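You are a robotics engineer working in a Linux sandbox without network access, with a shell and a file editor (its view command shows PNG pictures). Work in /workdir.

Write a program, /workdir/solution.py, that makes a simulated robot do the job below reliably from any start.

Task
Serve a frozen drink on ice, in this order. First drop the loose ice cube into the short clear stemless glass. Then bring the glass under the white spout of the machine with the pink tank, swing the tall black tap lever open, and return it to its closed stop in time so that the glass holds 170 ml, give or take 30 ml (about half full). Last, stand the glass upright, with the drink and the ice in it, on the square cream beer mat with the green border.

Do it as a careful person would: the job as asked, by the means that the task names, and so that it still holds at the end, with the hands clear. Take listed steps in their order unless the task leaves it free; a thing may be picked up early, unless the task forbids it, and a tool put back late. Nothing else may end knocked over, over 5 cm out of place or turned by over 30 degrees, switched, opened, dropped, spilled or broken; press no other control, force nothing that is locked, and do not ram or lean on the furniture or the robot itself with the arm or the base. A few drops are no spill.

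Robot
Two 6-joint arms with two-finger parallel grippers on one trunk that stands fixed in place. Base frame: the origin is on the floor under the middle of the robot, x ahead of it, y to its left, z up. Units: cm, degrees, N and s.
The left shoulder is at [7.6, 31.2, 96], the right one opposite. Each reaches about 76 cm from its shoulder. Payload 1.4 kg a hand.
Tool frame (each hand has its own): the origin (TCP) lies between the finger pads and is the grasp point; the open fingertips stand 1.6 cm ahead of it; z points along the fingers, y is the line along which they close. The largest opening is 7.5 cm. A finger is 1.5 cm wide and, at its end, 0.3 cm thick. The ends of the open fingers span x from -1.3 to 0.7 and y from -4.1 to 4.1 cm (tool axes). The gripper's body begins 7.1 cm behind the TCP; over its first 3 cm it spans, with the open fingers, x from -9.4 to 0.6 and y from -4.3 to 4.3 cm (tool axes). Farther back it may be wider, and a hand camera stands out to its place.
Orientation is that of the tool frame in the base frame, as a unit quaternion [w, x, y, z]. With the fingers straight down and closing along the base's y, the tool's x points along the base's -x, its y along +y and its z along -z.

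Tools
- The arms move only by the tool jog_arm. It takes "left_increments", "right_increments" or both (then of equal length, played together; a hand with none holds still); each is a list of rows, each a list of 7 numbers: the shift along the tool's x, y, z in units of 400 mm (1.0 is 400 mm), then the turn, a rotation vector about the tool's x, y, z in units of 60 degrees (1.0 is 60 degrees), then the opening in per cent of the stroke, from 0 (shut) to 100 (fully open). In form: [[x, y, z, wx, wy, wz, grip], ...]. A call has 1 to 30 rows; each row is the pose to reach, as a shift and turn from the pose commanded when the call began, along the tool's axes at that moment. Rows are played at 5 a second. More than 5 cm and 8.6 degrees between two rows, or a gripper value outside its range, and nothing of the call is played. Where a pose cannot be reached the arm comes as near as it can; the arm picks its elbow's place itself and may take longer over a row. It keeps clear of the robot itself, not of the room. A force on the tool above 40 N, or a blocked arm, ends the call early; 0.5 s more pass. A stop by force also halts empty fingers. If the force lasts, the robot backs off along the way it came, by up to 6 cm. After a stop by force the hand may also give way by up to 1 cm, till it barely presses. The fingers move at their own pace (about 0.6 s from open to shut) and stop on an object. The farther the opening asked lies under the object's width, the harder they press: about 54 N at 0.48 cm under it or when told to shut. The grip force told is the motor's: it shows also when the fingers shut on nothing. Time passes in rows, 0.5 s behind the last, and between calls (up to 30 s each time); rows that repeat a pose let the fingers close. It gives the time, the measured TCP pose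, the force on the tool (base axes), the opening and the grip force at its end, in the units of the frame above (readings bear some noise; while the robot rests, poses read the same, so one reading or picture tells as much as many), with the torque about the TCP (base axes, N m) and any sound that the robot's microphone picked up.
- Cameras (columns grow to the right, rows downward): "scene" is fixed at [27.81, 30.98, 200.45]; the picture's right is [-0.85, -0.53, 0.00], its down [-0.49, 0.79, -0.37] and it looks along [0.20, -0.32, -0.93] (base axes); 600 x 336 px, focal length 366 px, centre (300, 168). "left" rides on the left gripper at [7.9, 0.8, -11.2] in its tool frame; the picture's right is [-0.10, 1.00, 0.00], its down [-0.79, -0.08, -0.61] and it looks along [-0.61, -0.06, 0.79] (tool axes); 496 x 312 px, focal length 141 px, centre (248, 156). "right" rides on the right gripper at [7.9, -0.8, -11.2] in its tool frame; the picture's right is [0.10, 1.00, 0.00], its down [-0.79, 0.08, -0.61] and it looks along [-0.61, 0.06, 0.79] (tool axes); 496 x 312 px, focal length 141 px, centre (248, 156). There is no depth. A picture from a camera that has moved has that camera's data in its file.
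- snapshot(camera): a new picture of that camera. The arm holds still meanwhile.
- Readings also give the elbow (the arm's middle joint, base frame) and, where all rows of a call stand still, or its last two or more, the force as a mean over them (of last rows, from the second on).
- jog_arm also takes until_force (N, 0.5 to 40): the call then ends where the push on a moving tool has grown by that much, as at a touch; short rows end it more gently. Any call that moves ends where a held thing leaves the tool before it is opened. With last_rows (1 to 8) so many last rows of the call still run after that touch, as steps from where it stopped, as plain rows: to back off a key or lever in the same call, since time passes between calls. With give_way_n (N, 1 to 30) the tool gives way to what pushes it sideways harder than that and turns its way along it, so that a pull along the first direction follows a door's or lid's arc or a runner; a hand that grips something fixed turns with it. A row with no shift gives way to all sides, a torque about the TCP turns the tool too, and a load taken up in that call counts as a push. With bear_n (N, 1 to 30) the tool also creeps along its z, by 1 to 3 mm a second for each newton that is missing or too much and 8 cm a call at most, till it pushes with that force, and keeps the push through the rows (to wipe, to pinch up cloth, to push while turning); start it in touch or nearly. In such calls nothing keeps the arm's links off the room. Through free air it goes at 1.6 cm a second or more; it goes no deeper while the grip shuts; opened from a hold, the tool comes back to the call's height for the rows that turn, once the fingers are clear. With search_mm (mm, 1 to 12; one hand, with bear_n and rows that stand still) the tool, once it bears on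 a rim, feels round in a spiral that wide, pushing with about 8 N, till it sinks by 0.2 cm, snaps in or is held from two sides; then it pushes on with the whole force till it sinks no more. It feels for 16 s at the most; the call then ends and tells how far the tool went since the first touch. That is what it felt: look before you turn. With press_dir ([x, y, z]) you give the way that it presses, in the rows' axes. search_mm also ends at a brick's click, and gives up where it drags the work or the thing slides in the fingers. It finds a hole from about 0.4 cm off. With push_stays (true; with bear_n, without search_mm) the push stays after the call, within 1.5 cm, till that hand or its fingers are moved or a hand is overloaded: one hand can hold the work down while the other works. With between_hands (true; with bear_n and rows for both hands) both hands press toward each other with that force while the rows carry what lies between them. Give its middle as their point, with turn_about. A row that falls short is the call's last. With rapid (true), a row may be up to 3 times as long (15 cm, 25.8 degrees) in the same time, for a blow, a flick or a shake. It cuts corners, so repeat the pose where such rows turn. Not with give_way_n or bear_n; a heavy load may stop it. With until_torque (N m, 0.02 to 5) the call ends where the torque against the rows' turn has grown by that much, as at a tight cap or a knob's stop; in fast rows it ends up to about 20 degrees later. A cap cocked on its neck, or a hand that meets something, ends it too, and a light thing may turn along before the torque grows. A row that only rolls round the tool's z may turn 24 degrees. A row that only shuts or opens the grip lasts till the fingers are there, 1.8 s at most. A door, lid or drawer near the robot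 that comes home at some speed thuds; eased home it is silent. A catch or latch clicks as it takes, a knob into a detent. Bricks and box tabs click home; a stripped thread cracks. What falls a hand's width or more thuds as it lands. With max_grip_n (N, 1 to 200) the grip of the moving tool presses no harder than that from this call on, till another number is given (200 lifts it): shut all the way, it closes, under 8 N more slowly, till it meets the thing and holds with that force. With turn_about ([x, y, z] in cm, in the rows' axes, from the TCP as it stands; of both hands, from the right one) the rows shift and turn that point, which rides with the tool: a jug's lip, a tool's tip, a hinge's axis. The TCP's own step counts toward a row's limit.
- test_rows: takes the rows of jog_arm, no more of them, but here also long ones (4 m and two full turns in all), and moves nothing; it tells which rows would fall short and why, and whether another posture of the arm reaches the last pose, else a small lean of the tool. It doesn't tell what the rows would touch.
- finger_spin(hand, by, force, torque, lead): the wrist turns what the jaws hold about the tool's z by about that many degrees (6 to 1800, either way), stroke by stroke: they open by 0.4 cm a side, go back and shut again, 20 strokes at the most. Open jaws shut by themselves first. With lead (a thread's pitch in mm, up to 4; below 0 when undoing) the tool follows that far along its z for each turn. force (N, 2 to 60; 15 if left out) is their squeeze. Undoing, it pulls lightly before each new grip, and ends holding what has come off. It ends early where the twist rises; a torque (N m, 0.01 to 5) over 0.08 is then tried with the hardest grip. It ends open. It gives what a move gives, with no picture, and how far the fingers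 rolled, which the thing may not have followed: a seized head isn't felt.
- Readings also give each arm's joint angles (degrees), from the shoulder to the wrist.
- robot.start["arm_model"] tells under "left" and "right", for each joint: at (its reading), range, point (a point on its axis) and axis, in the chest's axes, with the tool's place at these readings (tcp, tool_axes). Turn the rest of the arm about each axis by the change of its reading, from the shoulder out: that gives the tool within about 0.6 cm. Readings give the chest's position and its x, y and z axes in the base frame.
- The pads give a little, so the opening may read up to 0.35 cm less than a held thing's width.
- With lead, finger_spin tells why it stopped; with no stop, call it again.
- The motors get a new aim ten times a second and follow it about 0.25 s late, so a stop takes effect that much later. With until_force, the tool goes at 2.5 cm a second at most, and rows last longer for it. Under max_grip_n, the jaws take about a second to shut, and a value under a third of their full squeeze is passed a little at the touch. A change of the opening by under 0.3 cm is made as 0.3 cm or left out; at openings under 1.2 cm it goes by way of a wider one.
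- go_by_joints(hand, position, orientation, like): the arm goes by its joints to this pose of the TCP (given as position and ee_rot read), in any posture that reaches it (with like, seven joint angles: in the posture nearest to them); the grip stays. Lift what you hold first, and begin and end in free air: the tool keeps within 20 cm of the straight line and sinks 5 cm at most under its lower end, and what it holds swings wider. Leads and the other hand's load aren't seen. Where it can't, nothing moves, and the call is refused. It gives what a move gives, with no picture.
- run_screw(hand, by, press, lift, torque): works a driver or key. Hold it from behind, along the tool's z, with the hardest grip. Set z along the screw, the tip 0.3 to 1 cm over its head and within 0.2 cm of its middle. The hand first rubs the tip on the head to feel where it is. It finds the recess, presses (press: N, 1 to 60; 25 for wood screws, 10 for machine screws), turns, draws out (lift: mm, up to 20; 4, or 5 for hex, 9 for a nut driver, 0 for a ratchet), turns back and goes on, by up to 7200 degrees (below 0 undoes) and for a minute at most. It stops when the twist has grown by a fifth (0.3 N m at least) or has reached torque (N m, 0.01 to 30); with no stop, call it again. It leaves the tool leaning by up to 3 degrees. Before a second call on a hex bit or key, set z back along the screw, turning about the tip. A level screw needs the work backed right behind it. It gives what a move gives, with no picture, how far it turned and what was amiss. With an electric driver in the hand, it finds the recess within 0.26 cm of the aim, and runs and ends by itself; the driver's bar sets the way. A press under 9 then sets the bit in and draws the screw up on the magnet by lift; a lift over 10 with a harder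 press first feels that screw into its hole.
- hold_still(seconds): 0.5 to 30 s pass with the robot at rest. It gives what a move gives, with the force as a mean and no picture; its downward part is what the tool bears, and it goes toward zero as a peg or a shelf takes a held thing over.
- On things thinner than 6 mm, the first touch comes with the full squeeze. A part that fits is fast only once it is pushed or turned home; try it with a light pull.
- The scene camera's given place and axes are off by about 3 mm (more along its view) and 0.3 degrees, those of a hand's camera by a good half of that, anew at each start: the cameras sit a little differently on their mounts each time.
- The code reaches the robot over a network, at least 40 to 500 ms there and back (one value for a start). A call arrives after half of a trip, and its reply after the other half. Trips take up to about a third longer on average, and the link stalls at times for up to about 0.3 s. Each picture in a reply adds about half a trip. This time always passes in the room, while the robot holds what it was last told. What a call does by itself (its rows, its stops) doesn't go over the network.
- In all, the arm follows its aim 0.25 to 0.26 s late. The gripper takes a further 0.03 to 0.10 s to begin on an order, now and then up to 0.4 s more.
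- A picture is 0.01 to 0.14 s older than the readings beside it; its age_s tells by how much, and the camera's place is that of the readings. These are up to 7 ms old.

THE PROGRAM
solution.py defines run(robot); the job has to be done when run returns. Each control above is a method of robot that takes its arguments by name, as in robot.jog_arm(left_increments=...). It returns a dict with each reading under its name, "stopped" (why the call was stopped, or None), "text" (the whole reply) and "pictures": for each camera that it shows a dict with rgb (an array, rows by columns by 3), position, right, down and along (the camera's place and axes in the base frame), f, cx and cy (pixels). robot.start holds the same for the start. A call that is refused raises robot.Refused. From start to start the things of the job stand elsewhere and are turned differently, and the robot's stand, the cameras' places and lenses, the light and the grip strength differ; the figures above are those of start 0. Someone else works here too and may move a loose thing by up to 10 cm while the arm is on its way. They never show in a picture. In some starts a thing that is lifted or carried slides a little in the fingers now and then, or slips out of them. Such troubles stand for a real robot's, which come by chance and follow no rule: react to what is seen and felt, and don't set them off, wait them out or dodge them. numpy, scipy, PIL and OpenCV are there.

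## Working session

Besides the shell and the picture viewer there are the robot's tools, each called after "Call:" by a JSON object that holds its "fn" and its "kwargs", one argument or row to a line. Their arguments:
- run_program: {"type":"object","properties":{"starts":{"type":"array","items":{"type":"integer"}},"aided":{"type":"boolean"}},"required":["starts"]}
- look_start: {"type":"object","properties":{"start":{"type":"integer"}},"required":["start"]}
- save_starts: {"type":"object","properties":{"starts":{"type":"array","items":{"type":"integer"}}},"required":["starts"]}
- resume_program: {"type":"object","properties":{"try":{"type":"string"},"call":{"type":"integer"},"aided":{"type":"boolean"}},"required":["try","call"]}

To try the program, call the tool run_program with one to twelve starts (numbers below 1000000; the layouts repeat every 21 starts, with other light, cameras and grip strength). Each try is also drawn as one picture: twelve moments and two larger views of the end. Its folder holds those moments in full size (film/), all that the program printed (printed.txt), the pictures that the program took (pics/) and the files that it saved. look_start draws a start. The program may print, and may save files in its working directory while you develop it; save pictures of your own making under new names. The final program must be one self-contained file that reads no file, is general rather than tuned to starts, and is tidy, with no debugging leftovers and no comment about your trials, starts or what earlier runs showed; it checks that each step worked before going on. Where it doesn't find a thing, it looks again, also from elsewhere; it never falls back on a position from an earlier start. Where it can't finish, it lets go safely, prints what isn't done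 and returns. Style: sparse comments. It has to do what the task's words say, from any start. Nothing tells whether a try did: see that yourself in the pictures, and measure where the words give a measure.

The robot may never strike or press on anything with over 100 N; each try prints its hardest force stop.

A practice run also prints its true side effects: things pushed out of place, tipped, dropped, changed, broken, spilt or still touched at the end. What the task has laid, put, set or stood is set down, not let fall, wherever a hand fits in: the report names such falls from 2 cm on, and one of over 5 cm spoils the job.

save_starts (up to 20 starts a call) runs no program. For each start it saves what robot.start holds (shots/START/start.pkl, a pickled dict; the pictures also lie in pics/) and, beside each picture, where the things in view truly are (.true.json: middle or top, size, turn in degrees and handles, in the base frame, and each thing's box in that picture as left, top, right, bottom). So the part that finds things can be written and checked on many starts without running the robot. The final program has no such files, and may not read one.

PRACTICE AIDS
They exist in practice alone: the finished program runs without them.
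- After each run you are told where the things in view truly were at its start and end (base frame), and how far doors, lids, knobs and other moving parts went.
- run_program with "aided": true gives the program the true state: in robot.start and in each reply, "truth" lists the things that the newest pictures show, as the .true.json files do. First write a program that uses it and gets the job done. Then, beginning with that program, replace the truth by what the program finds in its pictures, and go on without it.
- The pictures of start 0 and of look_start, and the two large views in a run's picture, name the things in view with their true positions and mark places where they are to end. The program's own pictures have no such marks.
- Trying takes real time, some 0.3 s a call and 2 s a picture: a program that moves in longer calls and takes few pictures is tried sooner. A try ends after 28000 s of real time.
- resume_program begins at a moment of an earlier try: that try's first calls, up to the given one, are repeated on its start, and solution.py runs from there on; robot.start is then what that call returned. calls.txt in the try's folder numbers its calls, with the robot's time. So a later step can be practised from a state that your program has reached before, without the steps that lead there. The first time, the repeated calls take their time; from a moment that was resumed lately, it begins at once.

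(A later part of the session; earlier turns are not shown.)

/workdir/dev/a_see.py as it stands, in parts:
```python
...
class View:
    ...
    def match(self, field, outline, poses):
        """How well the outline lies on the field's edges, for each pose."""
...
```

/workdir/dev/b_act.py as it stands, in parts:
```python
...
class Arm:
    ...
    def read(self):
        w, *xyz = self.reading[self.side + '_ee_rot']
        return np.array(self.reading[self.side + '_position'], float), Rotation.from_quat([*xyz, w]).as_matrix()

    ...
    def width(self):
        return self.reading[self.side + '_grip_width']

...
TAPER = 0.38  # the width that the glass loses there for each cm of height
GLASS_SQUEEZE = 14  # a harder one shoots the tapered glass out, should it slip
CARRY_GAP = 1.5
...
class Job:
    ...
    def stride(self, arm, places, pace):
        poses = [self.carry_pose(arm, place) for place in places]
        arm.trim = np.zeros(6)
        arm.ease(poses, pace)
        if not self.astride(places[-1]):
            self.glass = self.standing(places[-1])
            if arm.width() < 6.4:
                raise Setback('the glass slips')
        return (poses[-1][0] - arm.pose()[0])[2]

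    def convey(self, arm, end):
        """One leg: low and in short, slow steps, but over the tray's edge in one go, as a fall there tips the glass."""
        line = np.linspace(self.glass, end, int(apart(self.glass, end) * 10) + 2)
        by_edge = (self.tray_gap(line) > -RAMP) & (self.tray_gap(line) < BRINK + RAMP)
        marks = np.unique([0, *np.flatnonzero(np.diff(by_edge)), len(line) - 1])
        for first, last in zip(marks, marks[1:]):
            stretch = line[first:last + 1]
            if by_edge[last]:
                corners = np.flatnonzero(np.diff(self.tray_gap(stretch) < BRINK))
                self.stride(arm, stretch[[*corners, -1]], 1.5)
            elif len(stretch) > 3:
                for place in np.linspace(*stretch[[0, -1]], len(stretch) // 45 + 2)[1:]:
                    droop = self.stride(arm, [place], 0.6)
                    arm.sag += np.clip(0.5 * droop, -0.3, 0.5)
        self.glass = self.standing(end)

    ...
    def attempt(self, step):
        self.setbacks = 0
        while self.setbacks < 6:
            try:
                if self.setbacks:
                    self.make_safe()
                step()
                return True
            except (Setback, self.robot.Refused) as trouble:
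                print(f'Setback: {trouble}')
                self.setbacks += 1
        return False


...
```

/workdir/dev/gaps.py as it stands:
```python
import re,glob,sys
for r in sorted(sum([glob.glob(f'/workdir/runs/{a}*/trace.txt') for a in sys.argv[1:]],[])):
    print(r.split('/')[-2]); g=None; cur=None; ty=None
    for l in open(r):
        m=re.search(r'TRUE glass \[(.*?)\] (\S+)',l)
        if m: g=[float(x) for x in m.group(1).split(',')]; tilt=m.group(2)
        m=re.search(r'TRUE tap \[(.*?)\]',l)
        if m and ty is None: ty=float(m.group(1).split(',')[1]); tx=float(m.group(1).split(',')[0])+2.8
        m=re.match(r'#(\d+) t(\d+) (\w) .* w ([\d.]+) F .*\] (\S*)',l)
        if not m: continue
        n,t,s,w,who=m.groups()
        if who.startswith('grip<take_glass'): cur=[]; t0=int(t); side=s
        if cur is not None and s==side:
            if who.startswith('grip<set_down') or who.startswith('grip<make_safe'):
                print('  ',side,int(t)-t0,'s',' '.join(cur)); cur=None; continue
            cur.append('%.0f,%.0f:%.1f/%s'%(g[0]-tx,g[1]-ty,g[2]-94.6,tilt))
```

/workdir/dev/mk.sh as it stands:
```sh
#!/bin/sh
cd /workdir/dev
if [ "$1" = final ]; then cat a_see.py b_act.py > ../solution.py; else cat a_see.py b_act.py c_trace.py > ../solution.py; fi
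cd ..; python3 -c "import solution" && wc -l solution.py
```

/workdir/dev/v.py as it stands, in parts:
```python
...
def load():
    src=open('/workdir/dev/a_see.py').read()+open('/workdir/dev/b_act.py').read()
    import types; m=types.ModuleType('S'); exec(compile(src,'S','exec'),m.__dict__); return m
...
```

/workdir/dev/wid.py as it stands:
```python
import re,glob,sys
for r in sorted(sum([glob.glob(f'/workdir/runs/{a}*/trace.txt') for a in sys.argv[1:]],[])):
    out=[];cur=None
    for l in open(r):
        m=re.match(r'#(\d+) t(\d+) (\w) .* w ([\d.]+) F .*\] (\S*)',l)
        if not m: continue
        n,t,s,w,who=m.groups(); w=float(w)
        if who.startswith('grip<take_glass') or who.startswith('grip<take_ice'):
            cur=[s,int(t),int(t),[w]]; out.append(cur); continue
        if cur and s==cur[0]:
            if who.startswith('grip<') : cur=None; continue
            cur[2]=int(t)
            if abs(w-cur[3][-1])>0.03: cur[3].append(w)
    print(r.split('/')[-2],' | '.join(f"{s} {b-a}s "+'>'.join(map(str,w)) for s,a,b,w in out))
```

```bash
cd /workdir && python3 dev/gaps.py 049 | cut -c1-250; for s in 135 138; do echo == $s; grep -n -B14 -A10 -m1 "STOPPED" runs/049_start$s/trace.txt | grep -v "TRUE cube\|TRUE mat\|TRUE tap" | sed -e 's/  */ /g' | cut -c1-170; done
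```

```text
049_start107
049_start122
049_start130
049_start134
049_start135
049_start136
049_start138
049_start140
== 135
246- TRUE glass [62.0, -18.2, 98.9] 0 None
247-#152 t258 r [ 61.4 -18.5 101.7] [11.6 22.5 -0.1] trim [0. 0. 0.9 0. 0. 0. ] w 7.0 F [-1.7, -0.4, -5.1] ease<reach<carry<serve
249- TRUE glass [59.3, -18.8, 99.0] 1 None
250-#153 t260 r [ 58.7 -19. 101.7] [11.7 22.6 0. ] trim [0. 0. 0.6 0. 0. 0. ] w 7.0 F [5.2, 1.2, -2.2] ease<stride<convey<carry<serve
252- TRUE glass [58.8, -15.6, 99.1] 0 None
253-#154 t263 r [ 58.2 -15.8 101.8] [15.2 21.9 0.1] trim [0. 0. 0. 0. 0. 0.] w 7.0 F [-5.0, -2.4, -3.5] ease<stride<convey<carry<serve
255- TRUE glass [58.9, -12.1, 99.0] 0 None
256-#155 t266 r [ 58.2 -12.3 101.6] [18.8 21.8 0. ] trim [0. 0. 0. 0. 0. 0.] w 7.0 F [-4.8, -2.8, -4.9] ease<stride<convey<carry<serve
258- TRUE glass [63.4, 1.7, 93.7] 99 None
259: STOPPED stopped in row 9 (right hand): the held thing left the tool; the commanded pose is now the measured 
260-#156 t270 r [ 59.2 -5.9 105. ] [24.3 15.8 0.1] trim [0. 0. 0. 0. 0. 0.] w 4.32 F [6.0, 1.3, 1.3] ease<stride<convey<carry<serve
261-PRINT Setback: the right arm stopped in row 9 (right hand): the held thing left the tool; the commanded pose is now the measured one
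262-#157 t271 r [ 59.2 -5.9 105. ] [24.4 15.9 0. ] trim [0. 0. 0. 0. 0. 0.] w 7.5 F [1.3, 0.5, 1.0] grip<release<make_safe
263-#158 t274 r [ 46.2 -11.8 105. ] [24.3 15.7 0.1] trim [0. 0. 0. 0. 0. 0.] w 7.5 F [2.8, 1.9, 1.0] travel<withdraw<park<make_safe
264-#159 t277 r [ 36.8 -33.2 110.9] [-6. 50.1 -0.2] trim [0. 0. 0. 0. 0. 0.] w 7.5 F [-3.9, 1.1, -5.6] travel<park<make_safe
265-#161 t281 l [ 42.6 16.9 115.1] [-19.4 44.8 -0.1] trim [0. 0. 0. 0. 0. 0.] w 7.45 F [-4.4, 1.1, -5.4] travel<locate<serve
266- #163 snap left
267- look l twist [-1.5 -2.6 4.3] rise 0.55 locate<serve
268- find_mat 0.70 [ 57.71 14.21 90.29 -36.5 ] | 0.42 [ 58.44 15.12 90.28 -36.5 ] (0.5s)
269-#164 t285 l [ 45.4 18. 110.7] [-17. 44.5 -0.2] trim [0. 0. 0. 0. 0. 0.] w 7.45 F [0.1, -0.9, 2.0] travel<come_to<sight_mat<serve
== 138
95- TRUE glass [57.2, 0.8, 96.1] 1 None
96-#66 t117 r [57.6 0.2 99.5] [30.4 21.2 0. ] trim [ 0.2 0. 1.5 0.9 -1.5 -0.1] w 6.9 F [2.5, 1.9, -2.7] settle<reach<carry<bring_to_spout
98- TRUE glass [57.3, -2.5, 94.6] 0 None
99-#67 t119 r [58. -2.8 99.3] [27.7 21.4 0.1] trim [0. 0. 0.6 0. 0. 0. ] w 6.94 F [0.5, 0.2, -1.3] ease<stride<convey<carry<bring_to_spout
101- TRUE glass [57.4, -5.4, 94.6] 0 None
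102-#68 t122 r [58.3 -5.8 99.3] [24.9 21.4 0. ] trim [0. 0. 0.6 0. 0. 0. ] w 6.44 F [5.0, 2.5, 0.2] ease<stride<convey<carry<bring_to_spout
104- TRUE glass [57.8, -8.7, 95.8] 0 None
105-#69 t125 r [ 58.7 -9.1 100.6] [21.7 21.7 -0.1] trim [0. 0. 0.9 0. 0. 0. ] w 6.44 F [5.8, 1.5, -2.1] ease<stride<convey<carry<bring_to_spout
107- TRUE glass [56.4, -1.2, 93.7] 99 None
108: STOPPED stopped in row 13 (right hand): the held thing left the tool; the commanded pose is now the measured
109-#70 t128 r [ 58.8 -16.4 104.4] [14.3 20. -0.2] trim [0. 0. 0. 0. 0. 0.] w 4.98 F [3.7, 0.8, 0.4] ease<stride<convey<carry<bring_to_spout
110-PRINT Setback: the right arm stopped in row 13 (right hand): the held thing left the tool; the commanded pose is now the measured one
112-#71 t130 r [ 58.8 -16.3 104.4] [14.5 20. -0.2] trim [0. 0. 0. 0. 0. 0.] w 7.47 F [0.3, -0.3, -0.2] grip<release<make_safe
113-#72 t132 r [ 46.4 -19.4 104.7] [14.5 19.4 -0.2] trim [0. 0. 0. 0. 0. 0.] w 7.47 F [4.3, 0.5, 0.5] travel<withdraw<park<make_safe
114-#73 t135 r [ 37. -33.1 110.9] [-6. 49.6 -0. ] trim [0. 0. 0. 0. 0. 0.] w 7.47 F [-2.8, 1.2, -5.6] travel<park<make_safe
115-#75 t138 r [ 47. -19.5 109.5] [14.2 27.6 0.2] trim [0. 0. 0. 0. 0. 0.] w 7.47 F [0.0, -0.7, 1.5] travel<come_to<sight_glass<bring_to_spout
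116- #77 snap right
117- look r twist [ 1. -1.8 2.8] rise 0.90 sight_glass<bring_to_spout
118- find_glass 0.18 [ 53.26 -20.69 92.58] | 0.17 [ 53.71 -26.44 91.98] (0.4s)
```

```bash
cd /workdir && python3 - <<'EOF'
p='dev/b_act.py'; s=open(p).read()
a='''            if arm.width() < 6.4:
'''
b='''            if arm.width() < min(self.first_width - 0.1, 6.75):
'''
assert a in s; s=s.replace(a,b)
s=s.replace("GLASS_SQUEEZE = 14","GLASS_SQUEEZE = 38")
open(p,'w').write(s)
for f in ('gaps','wid'):
    p=f'dev/{f}.py'; s=open(p).read()
    s=s.replace("m=re.match(r'#(\\d+) t","l=l.replace('grip<release<set','grip<set').replace('grip<release<make','grip<make'); m=re.match(r'#(\\d+) t")
    open(p,'w').write(s)
EOF
sh dev/mk.sh; python3 dev/wid.py 049; python3 dev/gaps.py 049 | cut -c1-220
```

```text
1305 solution.py
049_start107 l 11s 2.35 | r 29s 6.95 | r 31s 7.02 | l 21s 6.95>6.84
049_start122 l 13s 2.38 | r 0s 6.62 | r 19s 6.91 | r 32s 6.88
049_start130 l 12s 2.35>2.3 | r 33s 6.96 | r 24s 7.01 | l 25s 7.08>6.91>6.82
049_start134 l 11s 2.37 | r 0s 6.75 | r 11s 7.06>6.02>5.98 | r 0s 6.77 | r 8s 7.02>6.06 | r 0s 6.74 | r 19s 6.9 | r 0s 6.78 | r 26s 6.94>6.75 | l 16s 7.12>5.71>2.5>0.05 | l 4s 7.07>5.1 | l 20s 7.1
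049_start135 l 15s 2.36 | r 22s 6.95>6.83>6.8 | r 14s 7.0>4.32
049_start136 l 11s 2.38 | r 29s 6.83>6.8 | r 0s 6.7 | r 25s 7.06 | l 0s 7.42 | l 30s 7.23
049_start138 l 12s 2.35 | r 15s 6.9>6.94>6.44>4.98
049_start140 l 14s 2.37 | r 25s 7.15 | r 11s 7.21>5.74>2.74>0.0 | r 37s 6.82
049_start107
   r 31 s -12,25:0.0/0 -12,25:1.2/1 -11,23:1.4/0 -9,20:1.3/0 -7,17:1.6/0 -4,15:1.6/0 -4,7:4.5/1 -4,3:4.6/1 -4,-0:4.6/1 -1,-0:4.4/0 -1,-0:3.0/0 -0,-0:3.0/0
   r 34 s -0,-0:3.0/0 -0,-0:4.3/1 -3,-0:4.4/1 -3,3:4.5/1 -3,6:4.8/1 -3,14:1.4/0 -5,18:1.3/0 -6,22:1.2/0 -8,25:1.0/1 -9,28:1.0/1 -9,29:0.0/1 -9,29:0.0/0
   l 23 s -8,29:0.0/0 -8,29:1.2/2 -7,32:1.3/2 -5,36:1.3/2 -3,39:1.7/1 -1,43:1.9/1 -1,43:1.5/1 -1,43:0.3/1 -1,43:0.2/2
049_start122
   r 21 s -4,18:0.0/0 -5,18:1.0/3 -4,16:1.4/3 -4,7:4.5/2 -4,4:4.4/3 -4,0:4.4/3 -1,0:4.5/2 -1,0:3.1/1 -1,0:3.0/1
   r 34 s -1,0:3.0/0 -1,0:4.0/0 -3,0:4.5/1 -3,3:4.4/1 -4,7:4.4/1 -3,15:1.7/2 -5,19:1.6/2 -6,22:1.5/2 -8,25:1.0/1 -9,29:1.2/2 -10,32:1.3/2 -10,32:0.3/2 -10,32:0.2/1
049_start130
   r 34 s -7,35:0.0/0 -7,34:1.2/1 -7,31:0.5/2 -6,27:1.2/1 -5,23:1.5/1 -4,20:1.7/0 -4,15:1.8/1 -4,7:5.0/0 -4,4:5.1/0 -4,-0:5.1/1 -0,0:5.2/1 -0,0:3.5/1 -0,0:3.0/1
   r 26 s -0,0:3.0/0 -0,1:4.7/0 -3,0:4.4/1 -3,3:4.3/0 -3,7:4.5/0 -3,15:1.4/0 -6,17:0.9/1 -8,19:1.1/1 -8,19:0.0/1 -8,19:0.0/0
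   l 27 s -8,19:0.0/0 -8,19:0.9/3 -6,22:1.9/3 -3,25:1.8/3 -0,28:1.9/3 2,31:1.9/3 5,34:1.7/3 8,37:1.8/3 8,37:0.3/3 8,37:0.3/3
049_start134
   r 12 s -4,23:0.0/0 -4,23:0.9/1 -4,19:0.9/1 -4,17:0.0/0 -4,17:0.0/1 -4,17:0.0/1
   r 9 s -4,17:0.0/0 -5,17:0.9/1 -4,16:0.0/0 -4,16:0.0/0 -4,16:0.0/0
   r 21 s -4,16:0.0/0 -4,16:1.0/3 -5,15:0.9/3 -4,7:4.5/3 -4,4:4.7/2 -4,0:4.9/2 -1,0:4.7/1 -1,0:3.0/1 -1,0:3.0/1
   r 27 s -1,0:3.0/0 -1,0:4.5/1 -3,0:4.7/1 -4,3:4.7/0 -4,7:4.4/0 -4,15:1.6/0 -5,18:1.1/1 -7,21:1.3/1 -9,24:1.1/1 -8,24:0.3/10 -8,24:0.3/10
   l 18 s -8,25:0.0/0 -7,25:1.7/1 -6,28:1.4/1 -6,32:1.4/1 -6,33:0.0/0 -6,33:0.0/0 -6,33:0.0/0
   l 7 s -6,33:0.0/0 -7,33:0.0/0
   l 22 s -7,33:0.0/0 -7,33:1.7/1 -6,36:1.9/1 -5,40:1.8/1 -4,43:1.7/1 -4,47:1.4/1 -3,47:1.5/0 -3,47:0.2/1 -3,47:0.2/0
049_start135
   r 24 s -6,19:0.0/0 -6,19:0.8/2 -5,18:1.2/1 -4,16:1.0/1 -4,8:4.4/1 -4,4:4.6/1 -4,0:4.5/1 -1,1:4.4/2 -1,1:3.1/2 -0,1:3.1/2
   r 15 s -0,1:3.0/0 0,1:4.3/0 -3,0:4.4/1 -3,3:4.5/0 -3,7:4.4/0 1,21:-0.9/99
049_start136
   r 30 s -9,27:0.0/0 -9,27:0.5/2 -9,27:1.7/1 -8,23:1.1/1 -6,19:1.2/1 -4,15:1.4/0 -4,7:4.8/0 -4,4:4.9/0 -4,-0:4.7/0 -1,0:4.7/1 -1,0:3.1/1 -1,0:3.0/1
   r 26 s -0,0:3.0/0 -0,0:4.4/1 -3,0:4.5/1 -3,3:4.6/1 -3,7:4.5/1 -3,15:1.5/1 -6,17:1.0/1 -8,19:1.1/1 -9,19:0.0/1 -8,19:0.0/0
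   l 31 s -8,19:0.0/0 -8,19:1.3/1 -6,22:1.6/2 -4,26:1.8/2 -2,30:1.8/2 1,33:1.7/2 3,37:1.7/2 5,40:1.6/2 8,44:1.7/2 8,44:0.2/2 8,44:0.2/0
049_start138
   r 17 s -5,25:0.0/0 -5,25:0.6/2 -5,25:1.5/1 -5,22:0.0/0 -5,19:0.0/0 -4,15:1.2/0 -6,23:-0.9/99
049_start140
   r 26 s -6,21:0.0/0 -6,21:0.9/1 -5,18:1.3/0 -4,15:1.3/0 -4,8:4.5/1 -3,4:4.6/1 -4,0:4.4/1 -0,0:4.5/1 -0,0:3.0/1 0,0:3.0/1
   r 13 s 0,0:3.0/0 0,0:4.2/1 -2,1:3.0/0 -2,1:3.0/0 -2,1:3.0/0
   r 38 s -2,1:3.0/0 -2,1:4.1/1 -3,1:4.6/1 -3,4:4.6/0 -4,7:4.4/0 -3,15:1.4/0 -4,19:1.2/0 -5,23:1.1/0 -6,26:1.1/0 -6,30:0.9/0 -7,34:0.8/1 -8,37:0.8/1 -8,38:0.2/1 -7,38:0.2/1
```

Call:
{"fn": "run_program", "kwargs": {
  "starts": [130,134,135,138,140,137],
  "aided": true
}}

```text
start 130: the program ran to its end; ended at 462 s after 286 calls; force stops 0; side effects: none; picture: runs/050_start130/film.png
truly, at the start (base frame, cm): ice cube middle [62.6, 27.1, 91.2], turned 142.0 degrees; juice glass middle [55.1, 15.5, 94.6], turned -145.0 degrees; beer mat middle [69.4, 18.1, 90.1], turned 105.0 degrees; wine valve stopper middle [60.1, 43.0, 91.5], turned 90.0 degrees; finished riesling bottle middle [55.0, 55.0, 105.1], turned -90.0 degrees; wine valve stopper middle [70.1, 43.0, 91.5], turned 90.0 degrees; frozen drink machine stir switch middle [66.3, -11.5, 109.4], turned to -20.0 degrees (shut -20.0, open 20.0); cup cabinet top drawer middle [63.5, -55.0, 69.2], slid to 0.0 (shut 0.0, open 38.0); lid middle [55.0, 55.0, 119.5], turned -90.0 degrees; mixer cabinet left door middle [48.9, 38.7, 47.0], turned to 0.0 degrees (shut 0.0, open 100.0); frozen drink tap middle [59.2, -19.0, 126.5], turned to -0.0 degrees (shut 0.0, open 35.0)
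truly, at the end (base frame, cm): juice glass middle [69.6, 17.9, 94.8], turned -152.0 degrees; beer mat middle [69.6, 18.1, 90.1], turned 105.0 degrees; lid middle [55.0, 55.0, 119.5], turned -90.0 degrees; finished riesling bottle middle [55.0, 55.0, 105.1], turned -90.0 degrees; frozen drink machine chill switch middle [66.3, -26.5, 109.4], turned to -20.0 degrees (shut -20.0, open 20.0); frozen drink tap middle [59.2, -19.0, 126.5], turned to -0.0 degrees (shut 0.0, open 35.0); wine dispenser red wine button middle [67.3, -45.5, 113.8], slid to -0.0 (shut 0.0, open 0.3); frozen drink machine stir switch middle [66.3, -11.5, 109.4], turned to -20.0 degrees (shut -20.0, open 20.0); wine valve stopper middle [70.1, 43.0, 91.5], turned 90.0 degrees
truly, parts that move: frozen drink machine stir switch turns from -20 (shut) to 20 (open) degrees: -20 at the start, -20 to -20 on the way, -20 at the end; cup cabinet top drawer slides from 0 (shut) to 380 (open) mm: 0 at the start, 0 to 0 on the way, 0 at the end; mixer cabinet left door turns from 0 (shut) to 100 (open) degrees: 0 at the start, 0 to 0 on the way, 0 at the end; frozen drink tap turns from 0 (shut) to 35 (open) degrees: -0 at the start, -0 to 30.1 on the way, -0 at the end; frozen drink machine chill switch turns from -20 (shut) to 20 (open) degrees: -20 at the start, -20 to -20 on the way, -20 at the end; wine dispenser size dial turns from 0 (shut) to 120 (open) degrees: 60 at the start, 60 to 60 on the way, 60 at the end; wine dispenser red wine button slides from 0 (shut) to 3 (open) mm: -0 at the start, -0 to -0 on the way, -0 at the end; glass froster frost button slides from 0 (shut) to 3 (open) mm: -0 at the start, -0 to -0 on the way, -0 at the end
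Setback: the right arm stopped in row 8 (right hand): the held thing left the tool; the commanded pose is now 
Setback: the glass slips
Setback: the left arm stopped in row 10 (left hand): the held thing left the tool; the commanded pose is now t
Served about 169 ml on ice.

start 134: the program ran to its end; ended at 445 s after 276 calls; force stops 0; side effects: none; picture: runs/050_start134/film.png
truly, at the start (base frame, cm): ice cube middle [49.0, 20.9, 91.2], turned 5.0 degrees; juice glass middle [58.0, -1.2, 94.6], turned 45.0 degrees; beer mat middle [59.1, 22.7, 90.1], turned 14.0 degrees; wine valve stopper middle [52.6, 38.0, 91.5], turned 90.0 degrees; finished riesling bottle middle [55.0, 50.0, 105.1], turned -90.0 degrees; frozen drink machine stir switch middle [66.3, -16.5, 109.4], turned to -20.0 degrees (shut -20.0, open 20.0); lid middle [55.0, 50.0, 119.5], turned -90.0 degrees; tongs middle [55.5, 70.3, 91.5], turned 100.0 degrees; mixer cabinet left door middle [48.9, 33.7, 47.0], turned to 0.0 degrees (shut 0.0, open 100.0); cup cabinet top drawer middle [63.5, -60.0, 69.2], slid to 0.0 (shut 0.0, open 38.0); frozen drink tap middle [59.2, -24.0, 126.5], turned to -0.0 degrees (shut 0.0, open 35.0)
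truly, at the end (base frame, cm): juice glass middle [59.3, 22.4, 94.8], turned 80.0 degrees; beer mat middle [59.3, 22.7, 90.1], turned 14.0 degrees; wine valve stopper middle [52.6, 38.0, 91.5], turned 90.0 degrees; lid middle [55.0, 50.0, 119.5], turned -90.0 degrees; finished riesling bottle middle [55.0, 50.0, 105.1], turned -90.0 degrees; frozen drink tap middle [59.2, -24.0, 126.5], turned to -0.0 degrees (shut 0.0, open 35.0); frozen drink machine chill switch middle [66.3, -31.5, 109.4], turned to -20.0 degrees (shut -20.0, open 20.0); wine valve stopper middle [62.6, 38.0, 91.5], turned 90.0 degrees; frozen drink machine stir switch middle [66.3, -16.5, 109.4], turned to -20.0 degrees (shut -20.0, open 20.0); wine dispenser red wine button middle [67.3, -50.5, 113.8], slid to -0.0 (shut 0.0, open 0.3); glass froster frost button middle [78.6, 46.0, 115.2], slid to -0.0 (shut 0.0, open 0.3)
truly, parts that move: frozen drink machine stir switch turns from -20 (shut) to 20 (open) degrees: -20 at the start, -20 to -20 on the way, -20 at the end; mixer cabinet left door turns from 0 (shut) to 100 (open) degrees: 0 at the start, 0 to 0 on the way, 0 at the end; cup cabinet top drawer slides from 0 (shut) to 380 (open) mm: 0 at the start, 0 to 0 on the way, 0 at the end; frozen drink tap turns from 0 (shut) to 35 (open) degrees: -0 at the start, -0 to 30.4 on the way, -0 at the end; glass froster frost button slides from 0 (shut) to 3 (open) mm: -0 at the start, -0 to -0 on the way, -0 at the end; frozen drink machine chill switch turns from -20 (shut) to 20 (open) degrees: -20 at the start, -20 to -20 on the way, -20 at the end; wine dispenser red wine button slides from 0 (shut) to 3 (open) mm: -0 at the start, -0 to -0 on the way, -0 at the end; soda carbonator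 head slides from 0 (shut) to 40 (open) mm: 1.2 at the start, 1.2 to 1.2 on the way, 1.2 at the end
Setback: the glass slips
Setback: the right arm stopped in row 11 (right hand): the held thing left the tool; the commanded pose is now
Served about 175 ml on ice.

start 135: the program ran to its end; ended at 446 s after 256 calls; force stops 0; side effects: none; picture: runs/050_start135/film.png
truly, at the start (base frame, cm): ice cube middle [57.7, 38.3, 91.2], turned -94.0 degrees; juice glass middle [56.2, 0.1, 94.6], turned -133.0 degrees; beer mat middle [57.7, 13.9, 90.1], turned -36.0 degrees; wine valve stopper middle [56.0, 46.7, 91.5], turned 90.0 degrees; finished riesling bottle middle [55.0, 55.0, 105.1], turned -90.0 degrees; tongs middle [55.5, 75.3, 91.5], turned 100.0 degrees; frozen drink machine chill switch middle [66.3, -26.5, 109.4], turned to -20.0 degrees (shut -20.0, open 20.0); frozen drink machine stir switch middle [66.3, -11.5, 109.4], turned to -20.0 degrees (shut -20.0, open 20.0); lid middle [55.0, 55.0, 119.5], turned -90.0 degrees; cup cabinet top drawer middle [63.5, -55.0, 69.2], slid to 0.0 (shut 0.0, open 38.0); frozen drink tap middle [59.2, -19.0, 126.5], turned to -0.0 degrees (shut 0.0, open 35.0)
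truly, at the end (base frame, cm): juice glass middle [57.8, 13.6, 94.8], turned -123.0 degrees; beer mat middle [57.9, 13.9, 90.1], turned -36.0 degrees; finished riesling bottle middle [55.0, 55.0, 105.1], turned -90.0 degrees; lid middle [55.0, 55.0, 119.5], turned -90.0 degrees; wine valve stopper middle [56.0, 46.7, 91.5], turned 90.0 degrees; frozen drink machine chill switch middle [66.3, -26.5, 109.4], turned to -20.0 degrees (shut -20.0, open 20.0); frozen drink tap middle [59.2, -19.0, 126.5], turned to -0.0 degrees (shut 0.0, open 35.0); wine dispenser red wine button middle [67.3, -45.5, 113.8], slid to -0.0 (shut 0.0, open 0.3); frozen drink machine stir switch middle [66.3, -11.5, 109.4], turned to -20.0 degrees (shut -20.0, open 20.0); wine valve stopper middle [66.0, 46.7, 91.5], turned 90.0 degrees; wine dispenser size dial middle [66.2, -62.0, 118.5], turned to 60.0 degrees (shut 0.0, open 120.0)
truly, parts that move: frozen drink machine chill switch turns from -20 (shut) to 20 (open) degrees: -20 at the start, -20 to -20 on the way, -20 at the end; frozen drink machine stir switch turns from -20 (shut) to 20 (open) degrees: -20 at the start, -20 to -20 on the way, -20 at the end; cup cabinet top drawer slides from 0 (shut) to 380 (open) mm: 0 at the start, 0 to 0 on the way, 0 at the end; frozen drink tap turns from 0 (shut) to 35 (open) degrees: -0 at the start, -0 to 31.9 on the way, -0 at the end; wine dispenser red wine button slides from 0 (shut) to 3 (open) mm: -0 at the start, -0 to -0 on the way, -0 at the end; wine dispenser size dial turns from 0 (shut) to 120 (open) degrees: 60 at the start, 60 to 60 on the way, 60 at the end; soda carbonator head slides from 0 (shut) to 40 (open) mm: 1.2 at the start, 1.2 to 1.2 on the way, 1.2 at the end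; ice crusher crank turns from 0 (shut) to 360 (open) degrees: -0 at the start, -0 to -0 on the way, -0 at the end
Setback: the right arm stopped in row 7 (right hand): the held thing left the tool; the commanded pose is now 
Setback: the glass slips
Setback: the glass slips
Served about 160 ml on ice.

start 138: the program ran to its end; ended at 391 s after 220 calls; force stops 0; side effects: none; picture: runs/050_start138/film.png
truly, at the start (base frame, cm): ice cube middle [49.6, 24.8, 91.2], turned 88.0 degrees; juice glass middle [57.0, 0.9, 94.6], turned -176.0 degrees; beer mat middle [58.6, 15.6, 90.1], turned 82.0 degrees; wine valve stopper middle [58.2, 38.0, 91.5], turned 90.0 degrees; finished riesling bottle middle [55.0, 50.0, 105.1], turned -90.0 degrees; frozen drink machine chill switch middle [66.3, -31.5, 109.4], turned to -20.0 degrees (shut -20.0, open 20.0); frozen drink machine stir switch middle [66.3, -16.5, 109.4], turned to -20.0 degrees (shut -20.0, open 20.0); lid middle [55.0, 50.0, 119.5], turned -90.0 degrees; tongs middle [55.5, 70.3, 91.5], turned 100.0 degrees; mixer cabinet left door middle [48.9, 33.7, 47.0], turned to 0.0 degrees (shut 0.0, open 100.0); cup cabinet top drawer middle [63.5, -60.0, 69.2], slid to 0.0 (shut 0.0, open 38.0); frozen drink tap middle [59.2, -24.0, 126.5], turned to -0.0 degrees (shut 0.0, open 35.0)
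truly, at the end (base frame, cm): juice glass middle [58.7, 15.3, 94.8], turned -158.0 degrees; beer mat middle [58.7, 15.6, 90.1], turned 82.0 degrees; wine valve stopper middle [48.2, 38.0, 91.5], turned 90.0 degrees; lid middle [55.0, 50.0, 119.5], turned -90.0 degrees; finished riesling bottle middle [55.0, 50.0, 105.1], turned -90.0 degrees; frozen drink tap middle [59.2, -24.0, 126.5], turned to -0.0 degrees (shut 0.0, open 35.0); wine valve stopper middle [58.2, 38.0, 91.5], turned 90.0 degrees; frozen drink machine chill switch middle [66.3, -31.5, 109.4], turned to -20.0 degrees (shut -20.0, open 20.0); frozen drink machine stir switch middle [66.3, -16.5, 109.4], turned to -20.0 degrees (shut -20.0, open 20.0); wine dispenser red wine button middle [67.3, -50.5, 113.8], slid to -0.0 (shut 0.0, open 0.3); glass froster frost button middle [74.2, 46.0, 115.2], slid to -0.0 (shut 0.0, open 0.3)
truly, parts that move: frozen drink machine chill switch turns from -20 (shut) to 20 (open) degrees: -20 at the start, -20 to -20 on the way, -20 at the end; frozen drink machine stir switch turns from -20 (shut) to 20 (open) degrees: -20 at the start, -20 to -20 on the way, -20 at the end; mixer cabinet left door turns from 0 (shut) to 100 (open) degrees: 0 at the start, 0 to 0 on the way, 0 at the end; cup cabinet top drawer slides from 0 (shut) to 380 (open) mm: 0 at the start, 0 to 0 on the way, 0 at the end; frozen drink tap turns from 0 (shut) to 35 (open) degrees: -0 at the start, -0 to 35 on the way, -0 at the end; glass froster frost button slides from 0 (shut) to 3 (open) mm: -0 at the start, -0 to -0 on the way, -0 at the end; wine dispenser red wine button slides from 0 (shut) to 3 (open) mm: -0 at the start, -0 to -0 on the way, -0 at the end; soda carbonator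 head slides from 0 (shut) to 40 (open) mm: 1.2 at the start, 1.2 to 1.2 on the way, 1.2 at the end
Setback: the right arm stopped in row 11 (right hand): the held thing left the tool; the commanded pose is now
Served about 177 ml on ice.

start 140: the program ran to its end; ended at 321 s after 167 calls; force stops 0; side effects: none; picture: runs/050_start140/film.png
truly, at the start (base frame, cm): ice cube middle [51.4, 24.2, 91.2], turned 56.0 degrees; juice glass middle [55.8, -8.1, 94.6], turned 169.0 degrees; beer mat middle [54.1, 8.6, 90.1], turned 58.0 degrees; wine valve stopper middle [49.5, 33.0, 91.5], turned 90.0 degrees; wine valve stopper middle [59.5, 33.0, 91.5], turned 90.0 degrees; finished riesling bottle middle [55.0, 45.0, 105.1], turned -90.0 degrees; tongs middle [55.5, 65.3, 91.5], turned 100.0 degrees; frozen drink tap middle [59.2, -29.0, 126.5], turned to -0.0 degrees (shut 0.0, open 35.0); mixer cabinet left door middle [48.9, 28.7, 47.0], turned to 0.0 degrees (shut 0.0, open 100.0)
truly, at the end (base frame, cm): juice glass middle [54.5, 9.0, 94.8], turned -170.0 degrees; beer mat middle [54.3, 8.7, 90.1], turned 58.0 degrees; wine valve stopper middle [49.5, 33.0, 91.5], turned 90.0 degrees; finished riesling bottle middle [55.0, 45.0, 105.1], turned -90.0 degrees; frozen drink tap middle [59.2, -29.0, 126.5], turned to -0.0 degrees (shut 0.0, open 35.0); wine valve stopper middle [59.5, 33.0, 91.5], turned 90.0 degrees; glass froster frost button middle [75.5, 41.0, 115.2], slid to -0.0 (shut 0.0, open 0.3)
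truly, parts that move: frozen drink tap turns from 0 (shut) to 35 (open) degrees: -0 at the start, -0 to 35 on the way, -0 at the end; mixer cabinet left door turns from 0 (shut) to 100 (open) degrees: 0 at the start, 0 to 0 on the way, 0 at the end; glass froster frost button slides from 0 (shut) to 3 (open) mm: -0 at the start, -0 to -0 on the way, -0 at the end; frozen drink machine chill switch turns from -20 (shut) to 20 (open) degrees: -20 at the start, -20 to -20 on the way, -20 at the end; frozen drink machine stir switch turns from -20 (shut) to 20 (open) degrees: -20 at the start, -20 to -20 on the way, -20 at the end; soda carbonator head slides from 0 (shut) to 40 (open) mm: 1.2 at the start, 1.2 to 1.2 on the way, 1.2 at the end; wine dispenser red wine button slides from 0 (shut) to 3 (open) mm: -0 at the start, -0 to -0 on the way, -0 at the end; soda carbonator gas button slides from 0 (shut) to 3 (open) mm: -0 at the start, -0 to -0 on the way, -0 at the end
Served about 172 ml on ice.

start 137: the program ran to its end; ended at 436 s after 224 calls; force stops 0; side effects: none; picture: runs/050_start137/film.png
truly, at the start (base frame, cm): ice cube middle [52.1, 19.2, 91.2], turned 132.0 degrees; juice glass middle [53.7, -5.8, 94.6], turned -101.0 degrees; beer mat middle [60.8, 13.9, 90.1], turned 79.0 degrees; wine valve stopper middle [50.9, 38.0, 91.5], turned 90.0 degrees; wine valve stopper middle [60.9, 38.0, 91.5], turned 90.0 degrees; finished riesling bottle middle [55.0, 50.0, 105.1], turned -90.0 degrees; frozen drink machine chill switch middle [66.3, -31.5, 109.4], turned to -20.0 degrees (shut -20.0, open 20.0); frozen drink machine stir switch middle [66.3, -16.5, 109.4], turned to -20.0 degrees (shut -20.0, open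 20.0); lid middle [55.0, 50.0, 119.5], turned -90.0 degrees; mixer cabinet left door middle [48.9, 33.7, 47.0], turned to 0.0 degrees (shut 0.0, open 100.0); tongs middle [55.5, 70.3, 91.5], turned 100.0 degrees; cup cabinet top drawer middle [63.5, -60.0, 69.2], slid to 0.0 (shut 0.0, open 38.0); frozen drink tap middle [59.2, -24.0, 126.5], turned to -0.0 degrees (shut 0.0, open 35.0)
truly, at the end (base frame, cm): juice glass middle [61.3, 13.1, 94.8], turned -72.0 degrees; beer mat middle [60.8, 13.9, 90.1], turned 79.0 degrees; lid middle [55.0, 50.0, 119.5], turned -90.0 degrees; finished riesling bottle middle [55.0, 50.0, 105.1], turned -90.0 degrees; frozen drink tap middle [59.2, -24.0, 126.5], turned to -0.0 degrees (shut 0.0, open 35.0); frozen drink machine chill switch middle [66.3, -31.5, 109.4], turned to -20.0 degrees (shut -20.0, open 20.0); wine valve stopper middle [60.9, 38.0, 91.5], turned 90.0 degrees; frozen drink machine stir switch middle [66.3, -16.5, 109.4], turned to -20.0 degrees (shut -20.0, open 20.0); wine dispenser red wine button middle [67.3, -50.5, 113.8], slid to -0.0 (shut 0.0, open 0.3); glass froster frost button middle [76.9, 46.0, 115.2], slid to -0.0 (shut 0.0, open 0.3)
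truly, parts that move: frozen drink machine chill switch turns from -20 (shut) to 20 (open) degrees: -20 at the start, -20 to -20 on the way, -20 at the end; frozen drink machine stir switch turns from -20 (shut) to 20 (open) degrees: -20 at the start, -20 to -20 on the way, -20 at the end; mixer cabinet left door turns from 0 (shut) to 100 (open) degrees: 0 at the start, 0 to 0 on the way, 0 at the end; cup cabinet top drawer slides from 0 (shut) to 380 (open) mm: 0 at the start, 0 to 0 on the way, 0 at the end; frozen drink tap turns from 0 (shut) to 35 (open) degrees: -0 at the start, -0 to 34.5 on the way, -0 at the end; glass froster frost button slides from 0 (shut) to 3 (open) mm: -0 at the start, -0 to -0 on the way, -0 at the end; wine dispenser red wine button slides from 0 (shut) to 3 (open) mm: -0 at the start, -0 to -0 on the way, -0 at the end; soda carbonator head slides from 0 (shut) to 40 (open) mm: 1.2 at the start, 1.2 to 1.2 on the way, 1.2 at the end
Setback: the right arm stopped in row 7 (right hand): the held thing left the tool; the commanded pose is now 
Setback: the right arm stopped in row 4 (right hand): the held thing left the tool; the commanded pose is now 
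Served about 169 ml on ice.
```

```bash
cd /workdir; python3 dev/wid.py 050; python3 dev/gaps.py 050 | cut -c1-220
```

```text
050_start130 l 12s 2.35 | r 8s 7.03>2.28 | r 0s 6.79 | r 27s 7.01>6.86>6.62 | r 8s 6.84 | r 23s 6.91 | l 7s 7.03>1.32 | l 23s 7.15
050_start134 l 11s 2.37 | r 0s 6.7 | r 25s 6.98>6.82 | r 12s 6.82>6.58 | r 0s 6.56 | r 7s 6.96>5.78>0.3>0.0 | r 0s 6.66 | r 22s 6.94 | l 27s 7.07
050_start135 l 15s 2.36 | r 10s 6.96>6.23 | r 16s 6.9 | r 19s 6.86>6.64 | l 16s 6.86>6.7 | l 0s 6.67 | l 16s 7.0
050_start137 l 14s 2.35 | r 7s 6.97>3.0 | r 7s 6.94>4.4 | r 0s 6.75 | r 14s 7.13 | r 29s 6.99 | l 22s 7.02
050_start138 l 12s 2.37 | r 0s 6.77 | r 27s 7.05 | r 11s 6.88>3.93 | r 0s 6.77 | r 20s 6.97 | l 21s 7.16
050_start140 l 14s 2.37 | r 24s 7.14>7.01 | r 39s 6.99>6.79
050_start130
   r 10 s -7,35:0.0/0 -7,34:2.0/2 -7,31:0.6/3 -6,29:0.0/0
   r 28 s -6,29:0.0/0 -7,29:0.3/1 -6,29:1.4/0 -6,26:0.8/1 -5,22:1.0/1 -5,19:1.4/1 -4,15:1.7/1 -4,7:4.8/1 -4,4:5.0/1 -4,-0:4.3/3 -4,-0:3.6/4 -4,-0:3.1/4
   r 9 s -4,0:3.0/0 -4,0:4.1/1 -0,0:4.6/0 -0,0:3.0/0 -0,0:3.0/1
   r 25 s -0,1:3.0/0 0,1:4.6/0 -3,0:4.5/0 -3,3:4.6/1 -3,7:4.3/1 -3,15:1.5/1 -5,17:1.1/0 -8,19:1.1/1 -8,19:0.0/1 -8,19:0.1/2
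   l 9 s -8,19:0.0/0 -8,19:1.4/2 -7,21:0.0/0
   l 24 s -7,21:0.0/0 -7,21:1.3/1 -4,24:1.7/0 -1,27:1.8/0 1,30:1.3/0 4,34:1.5/0 7,37:1.5/0 7,37:0.2/0 8,37:0.2/0
050_start134
   r 26 s -4,23:0.0/0 -5,23:0.7/1 -5,19:1.1/1 -4,15:1.6/0 -4,7:4.5/1 -4,4:4.5/0 -4,-0:4.7/1 -1,0:4.7/1 -1,0:3.1/1 -1,0:3.0/1
   r 14 s -1,0:3.0/0 -1,0:4.3/1 -3,0:4.6/1 -3,3:4.1/2 -3,3:3.1/2 -3,3:3.1/2
   r 9 s -3,3:3.0/0 -3,3:3.0/0 -3,3:3.0/0 -3,3:3.0/0
   r 24 s -3,3:3.0/0 -3,3:4.2/2 -3,6:4.5/1 -3,15:1.6/0 -5,18:1.2/1 -7,21:1.3/1 -9,24:1.1/1 -9,24:0.0/0 -9,24:0.0/1
   l 30 s -9,24:0.0/0 -8,24:2.1/2 -9,24:1.4/2 -7,27:1.6/2 -6,31:1.5/3 -6,35:1.6/3 -4,39:1.6/3 -4,43:1.5/3 -3,46:1.7/2 -3,46:0.2/2 -3,46:0.2/1
050_start135
   r 12 s -6,19:0.0/0 -6,19:0.7/2 -5,18:1.0/1 -4,16:0.0/0 -4,16:0.0/0 -4,16:0.0/0
   r 17 s -4,16:0.0/0 -4,16:0.7/2 -4,16:0.9/2 -4,0:4.3/1 -1,1:4.7/0 -0,1:3.0/0 -0,1:3.0/1
   r 21 s -0,1:3.0/0 -0,1:4.2/2 -3,0:4.4/2 -4,3:4.5/1 -3,7:4.5/1 -3,15:1.3/1 -3,15:0.1/1 -3,15:0.0/1
   l 17 s -3,15:0.0/0 -3,15:2.2/1 -3,15:1.6/1 -3,20:0.7/2 -3,24:1.0/3 -3,24:0.6/3 -3,24:0.1/3
   l 18 s -3,24:0.0/0 -3,24:1.3/2 -4,26:1.1/2 -4,30:1.3/2 -4,32:1.4/2 -4,33:0.3/0 -4,33:0.2/0
050_start137
   r 9 s -8,18:0.0/0 -9,18:1.1/3 -7,16:1.3/2 -6,16:0.0/0
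   r 9 s -6,15:0.0/0 -6,15:1.1/2 -4,15:1.2/1 -4,14:0.0/0
   r 15 s -4,14:0.0/0 -4,14:1.6/2 -4,-0:4.4/1 -0,-0:4.4/0 -0,-0:3.0/0 0,-0:3.0/1
   r 32 s 0,-0:3.0/0 0,-0:4.2/1 -3,-1:4.5/0 -3,2:4.9/1 -3,6:4.5/1 -3,14:1.6/1 -5,18:1.3/0 -7,21:1.3/0 -9,24:1.0/0 -9,24:0.1/1 -9,24:0.0/1
   l 25 s -9,24:0.0/0 -9,24:1.2/1 -7,27:1.3/1 -5,30:1.2/1 -3,34:1.3/1 -2,37:1.2/1 -1,37:1.6/1 -1,37:0.2/1 -1,37:0.2/1
050_start138
   r 29 s -5,25:0.0/0 -5,25:0.6/2 -5,25:1.3/1 -5,22:1.0/1 -4,18:1.3/1 -4,15:1.5/1 -4,7:4.7/1 -4,3:4.8/1 -4,-0:4.8/1 -0,0:4.8/1 -0,0:3.2/1 -0,0:3.0/1
   r 13 s -0,0:3.0/0 0,0:4.4/1 -3,-0:4.7/1 -3,3:4.8/0 -4,6:3.0/0
   r 22 s -4,6:3.0/0 -4,6:4.4/2 -4,15:1.8/1 -5,18:1.6/1 -7,21:1.3/2 -9,24:1.1/2 -9,24:0.0/1 -9,24:0.0/1
   l 22 s -9,24:0.0/0 -9,24:1.5/2 -7,28:1.4/2 -6,32:1.6/2 -5,35:1.4/2 -3,39:1.5/1 -3,39:0.4/0 -3,39:0.2/0
050_start140
   r 26 s -6,21:0.0/0 -6,21:0.9/2 -5,18:1.3/1 -4,16:1.5/1 -4,8:4.4/1 -3,4:4.6/1 -4,0:4.7/1 -0,0:4.7/1 -0,0:3.2/1 -0,0:3.0/1
   r 40 s 0,0:3.0/0 0,0:4.2/1 -3,0:4.5/1 -3,3:4.5/1 -4,7:4.4/1 -3,15:1.5/2 -4,19:1.6/2 -5,23:1.6/2 -6,26:1.4/2 -6,30:1.4/2 -7,34:1.3/2 -8,38:1.1/2 -8,38:0.2/2 -7,38:0.2/1
```

```bash
cd /workdir && python3 - <<'EOF'
p='dev/b_act.py'; s=open(p).read()
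def rep(a,b):
    global s
    assert s.count(a)==1,a; s=s.replace(a,b)
rep("GLASS_SQUEEZE = 38","GLASS_SQUEEZE = 18")
rep("self.stride(arm, stretch[[*corners, -1]], 1.5)","self.stride(arm, stretch[[*corners, -1]], 2.0)")
rep("while self.setbacks < 6:","while self.setbacks < 8:")
open(p,'w').write(s)
EOF
sh dev/mk.sh final; awk 'length>120' solution.py; grep -n "#" solution.py | cut -c1-150; python3 -m pyflakes solution.py 2>/dev/null; cp solution.py dev/final_1.py
```

```text
1236 solution.py
14:EDGE = 46.0  # the nearest that the counter comes
26:# The machine, from the point of the counter under its spout.
31:KEEP_OFF = np.array([  # x, y, radius, and how far ahead of its grasp point a hand can meet it
33:MACHINE_EDGES = [  # two ends and the darker side
45:# Geometry
94:# Pictures
193:# Outlines: points, the normals that they show in the picture, and weights
264:# Finders: each gives its candidates as (score, pose), the best first
383:# The arms
387:HAND = np.array([  # balls about the half-open fingers, the body and the camera: tool x, y, z and radius
560:        if self.astray:  # a stop has left the motors' aim unknown
606:# The job
610:TAPER = 0.38  # the width that the glass loses there for each cm of height
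611:GLASS_SQUEEZE = 18  # a harder one shoots the tapered glass out, should it slip
613:BRINK = 4.0  # nearer to the tray than this, the glass has to be over its top
657:    # Places and ways
696:    # Looking round
720:        if glass is None and self.iced:  # against clutter the glass is faint, but the cube in it shows
775:    # The glass
833:        if 0.25 < abs(arm.grip(0, GLASS_SQUEEZE) - GRIP_WIDTH) < 0.75:  # too near the rim or the belly
928:    # The ice
1025:    # The tap
1144:    # The mat
```

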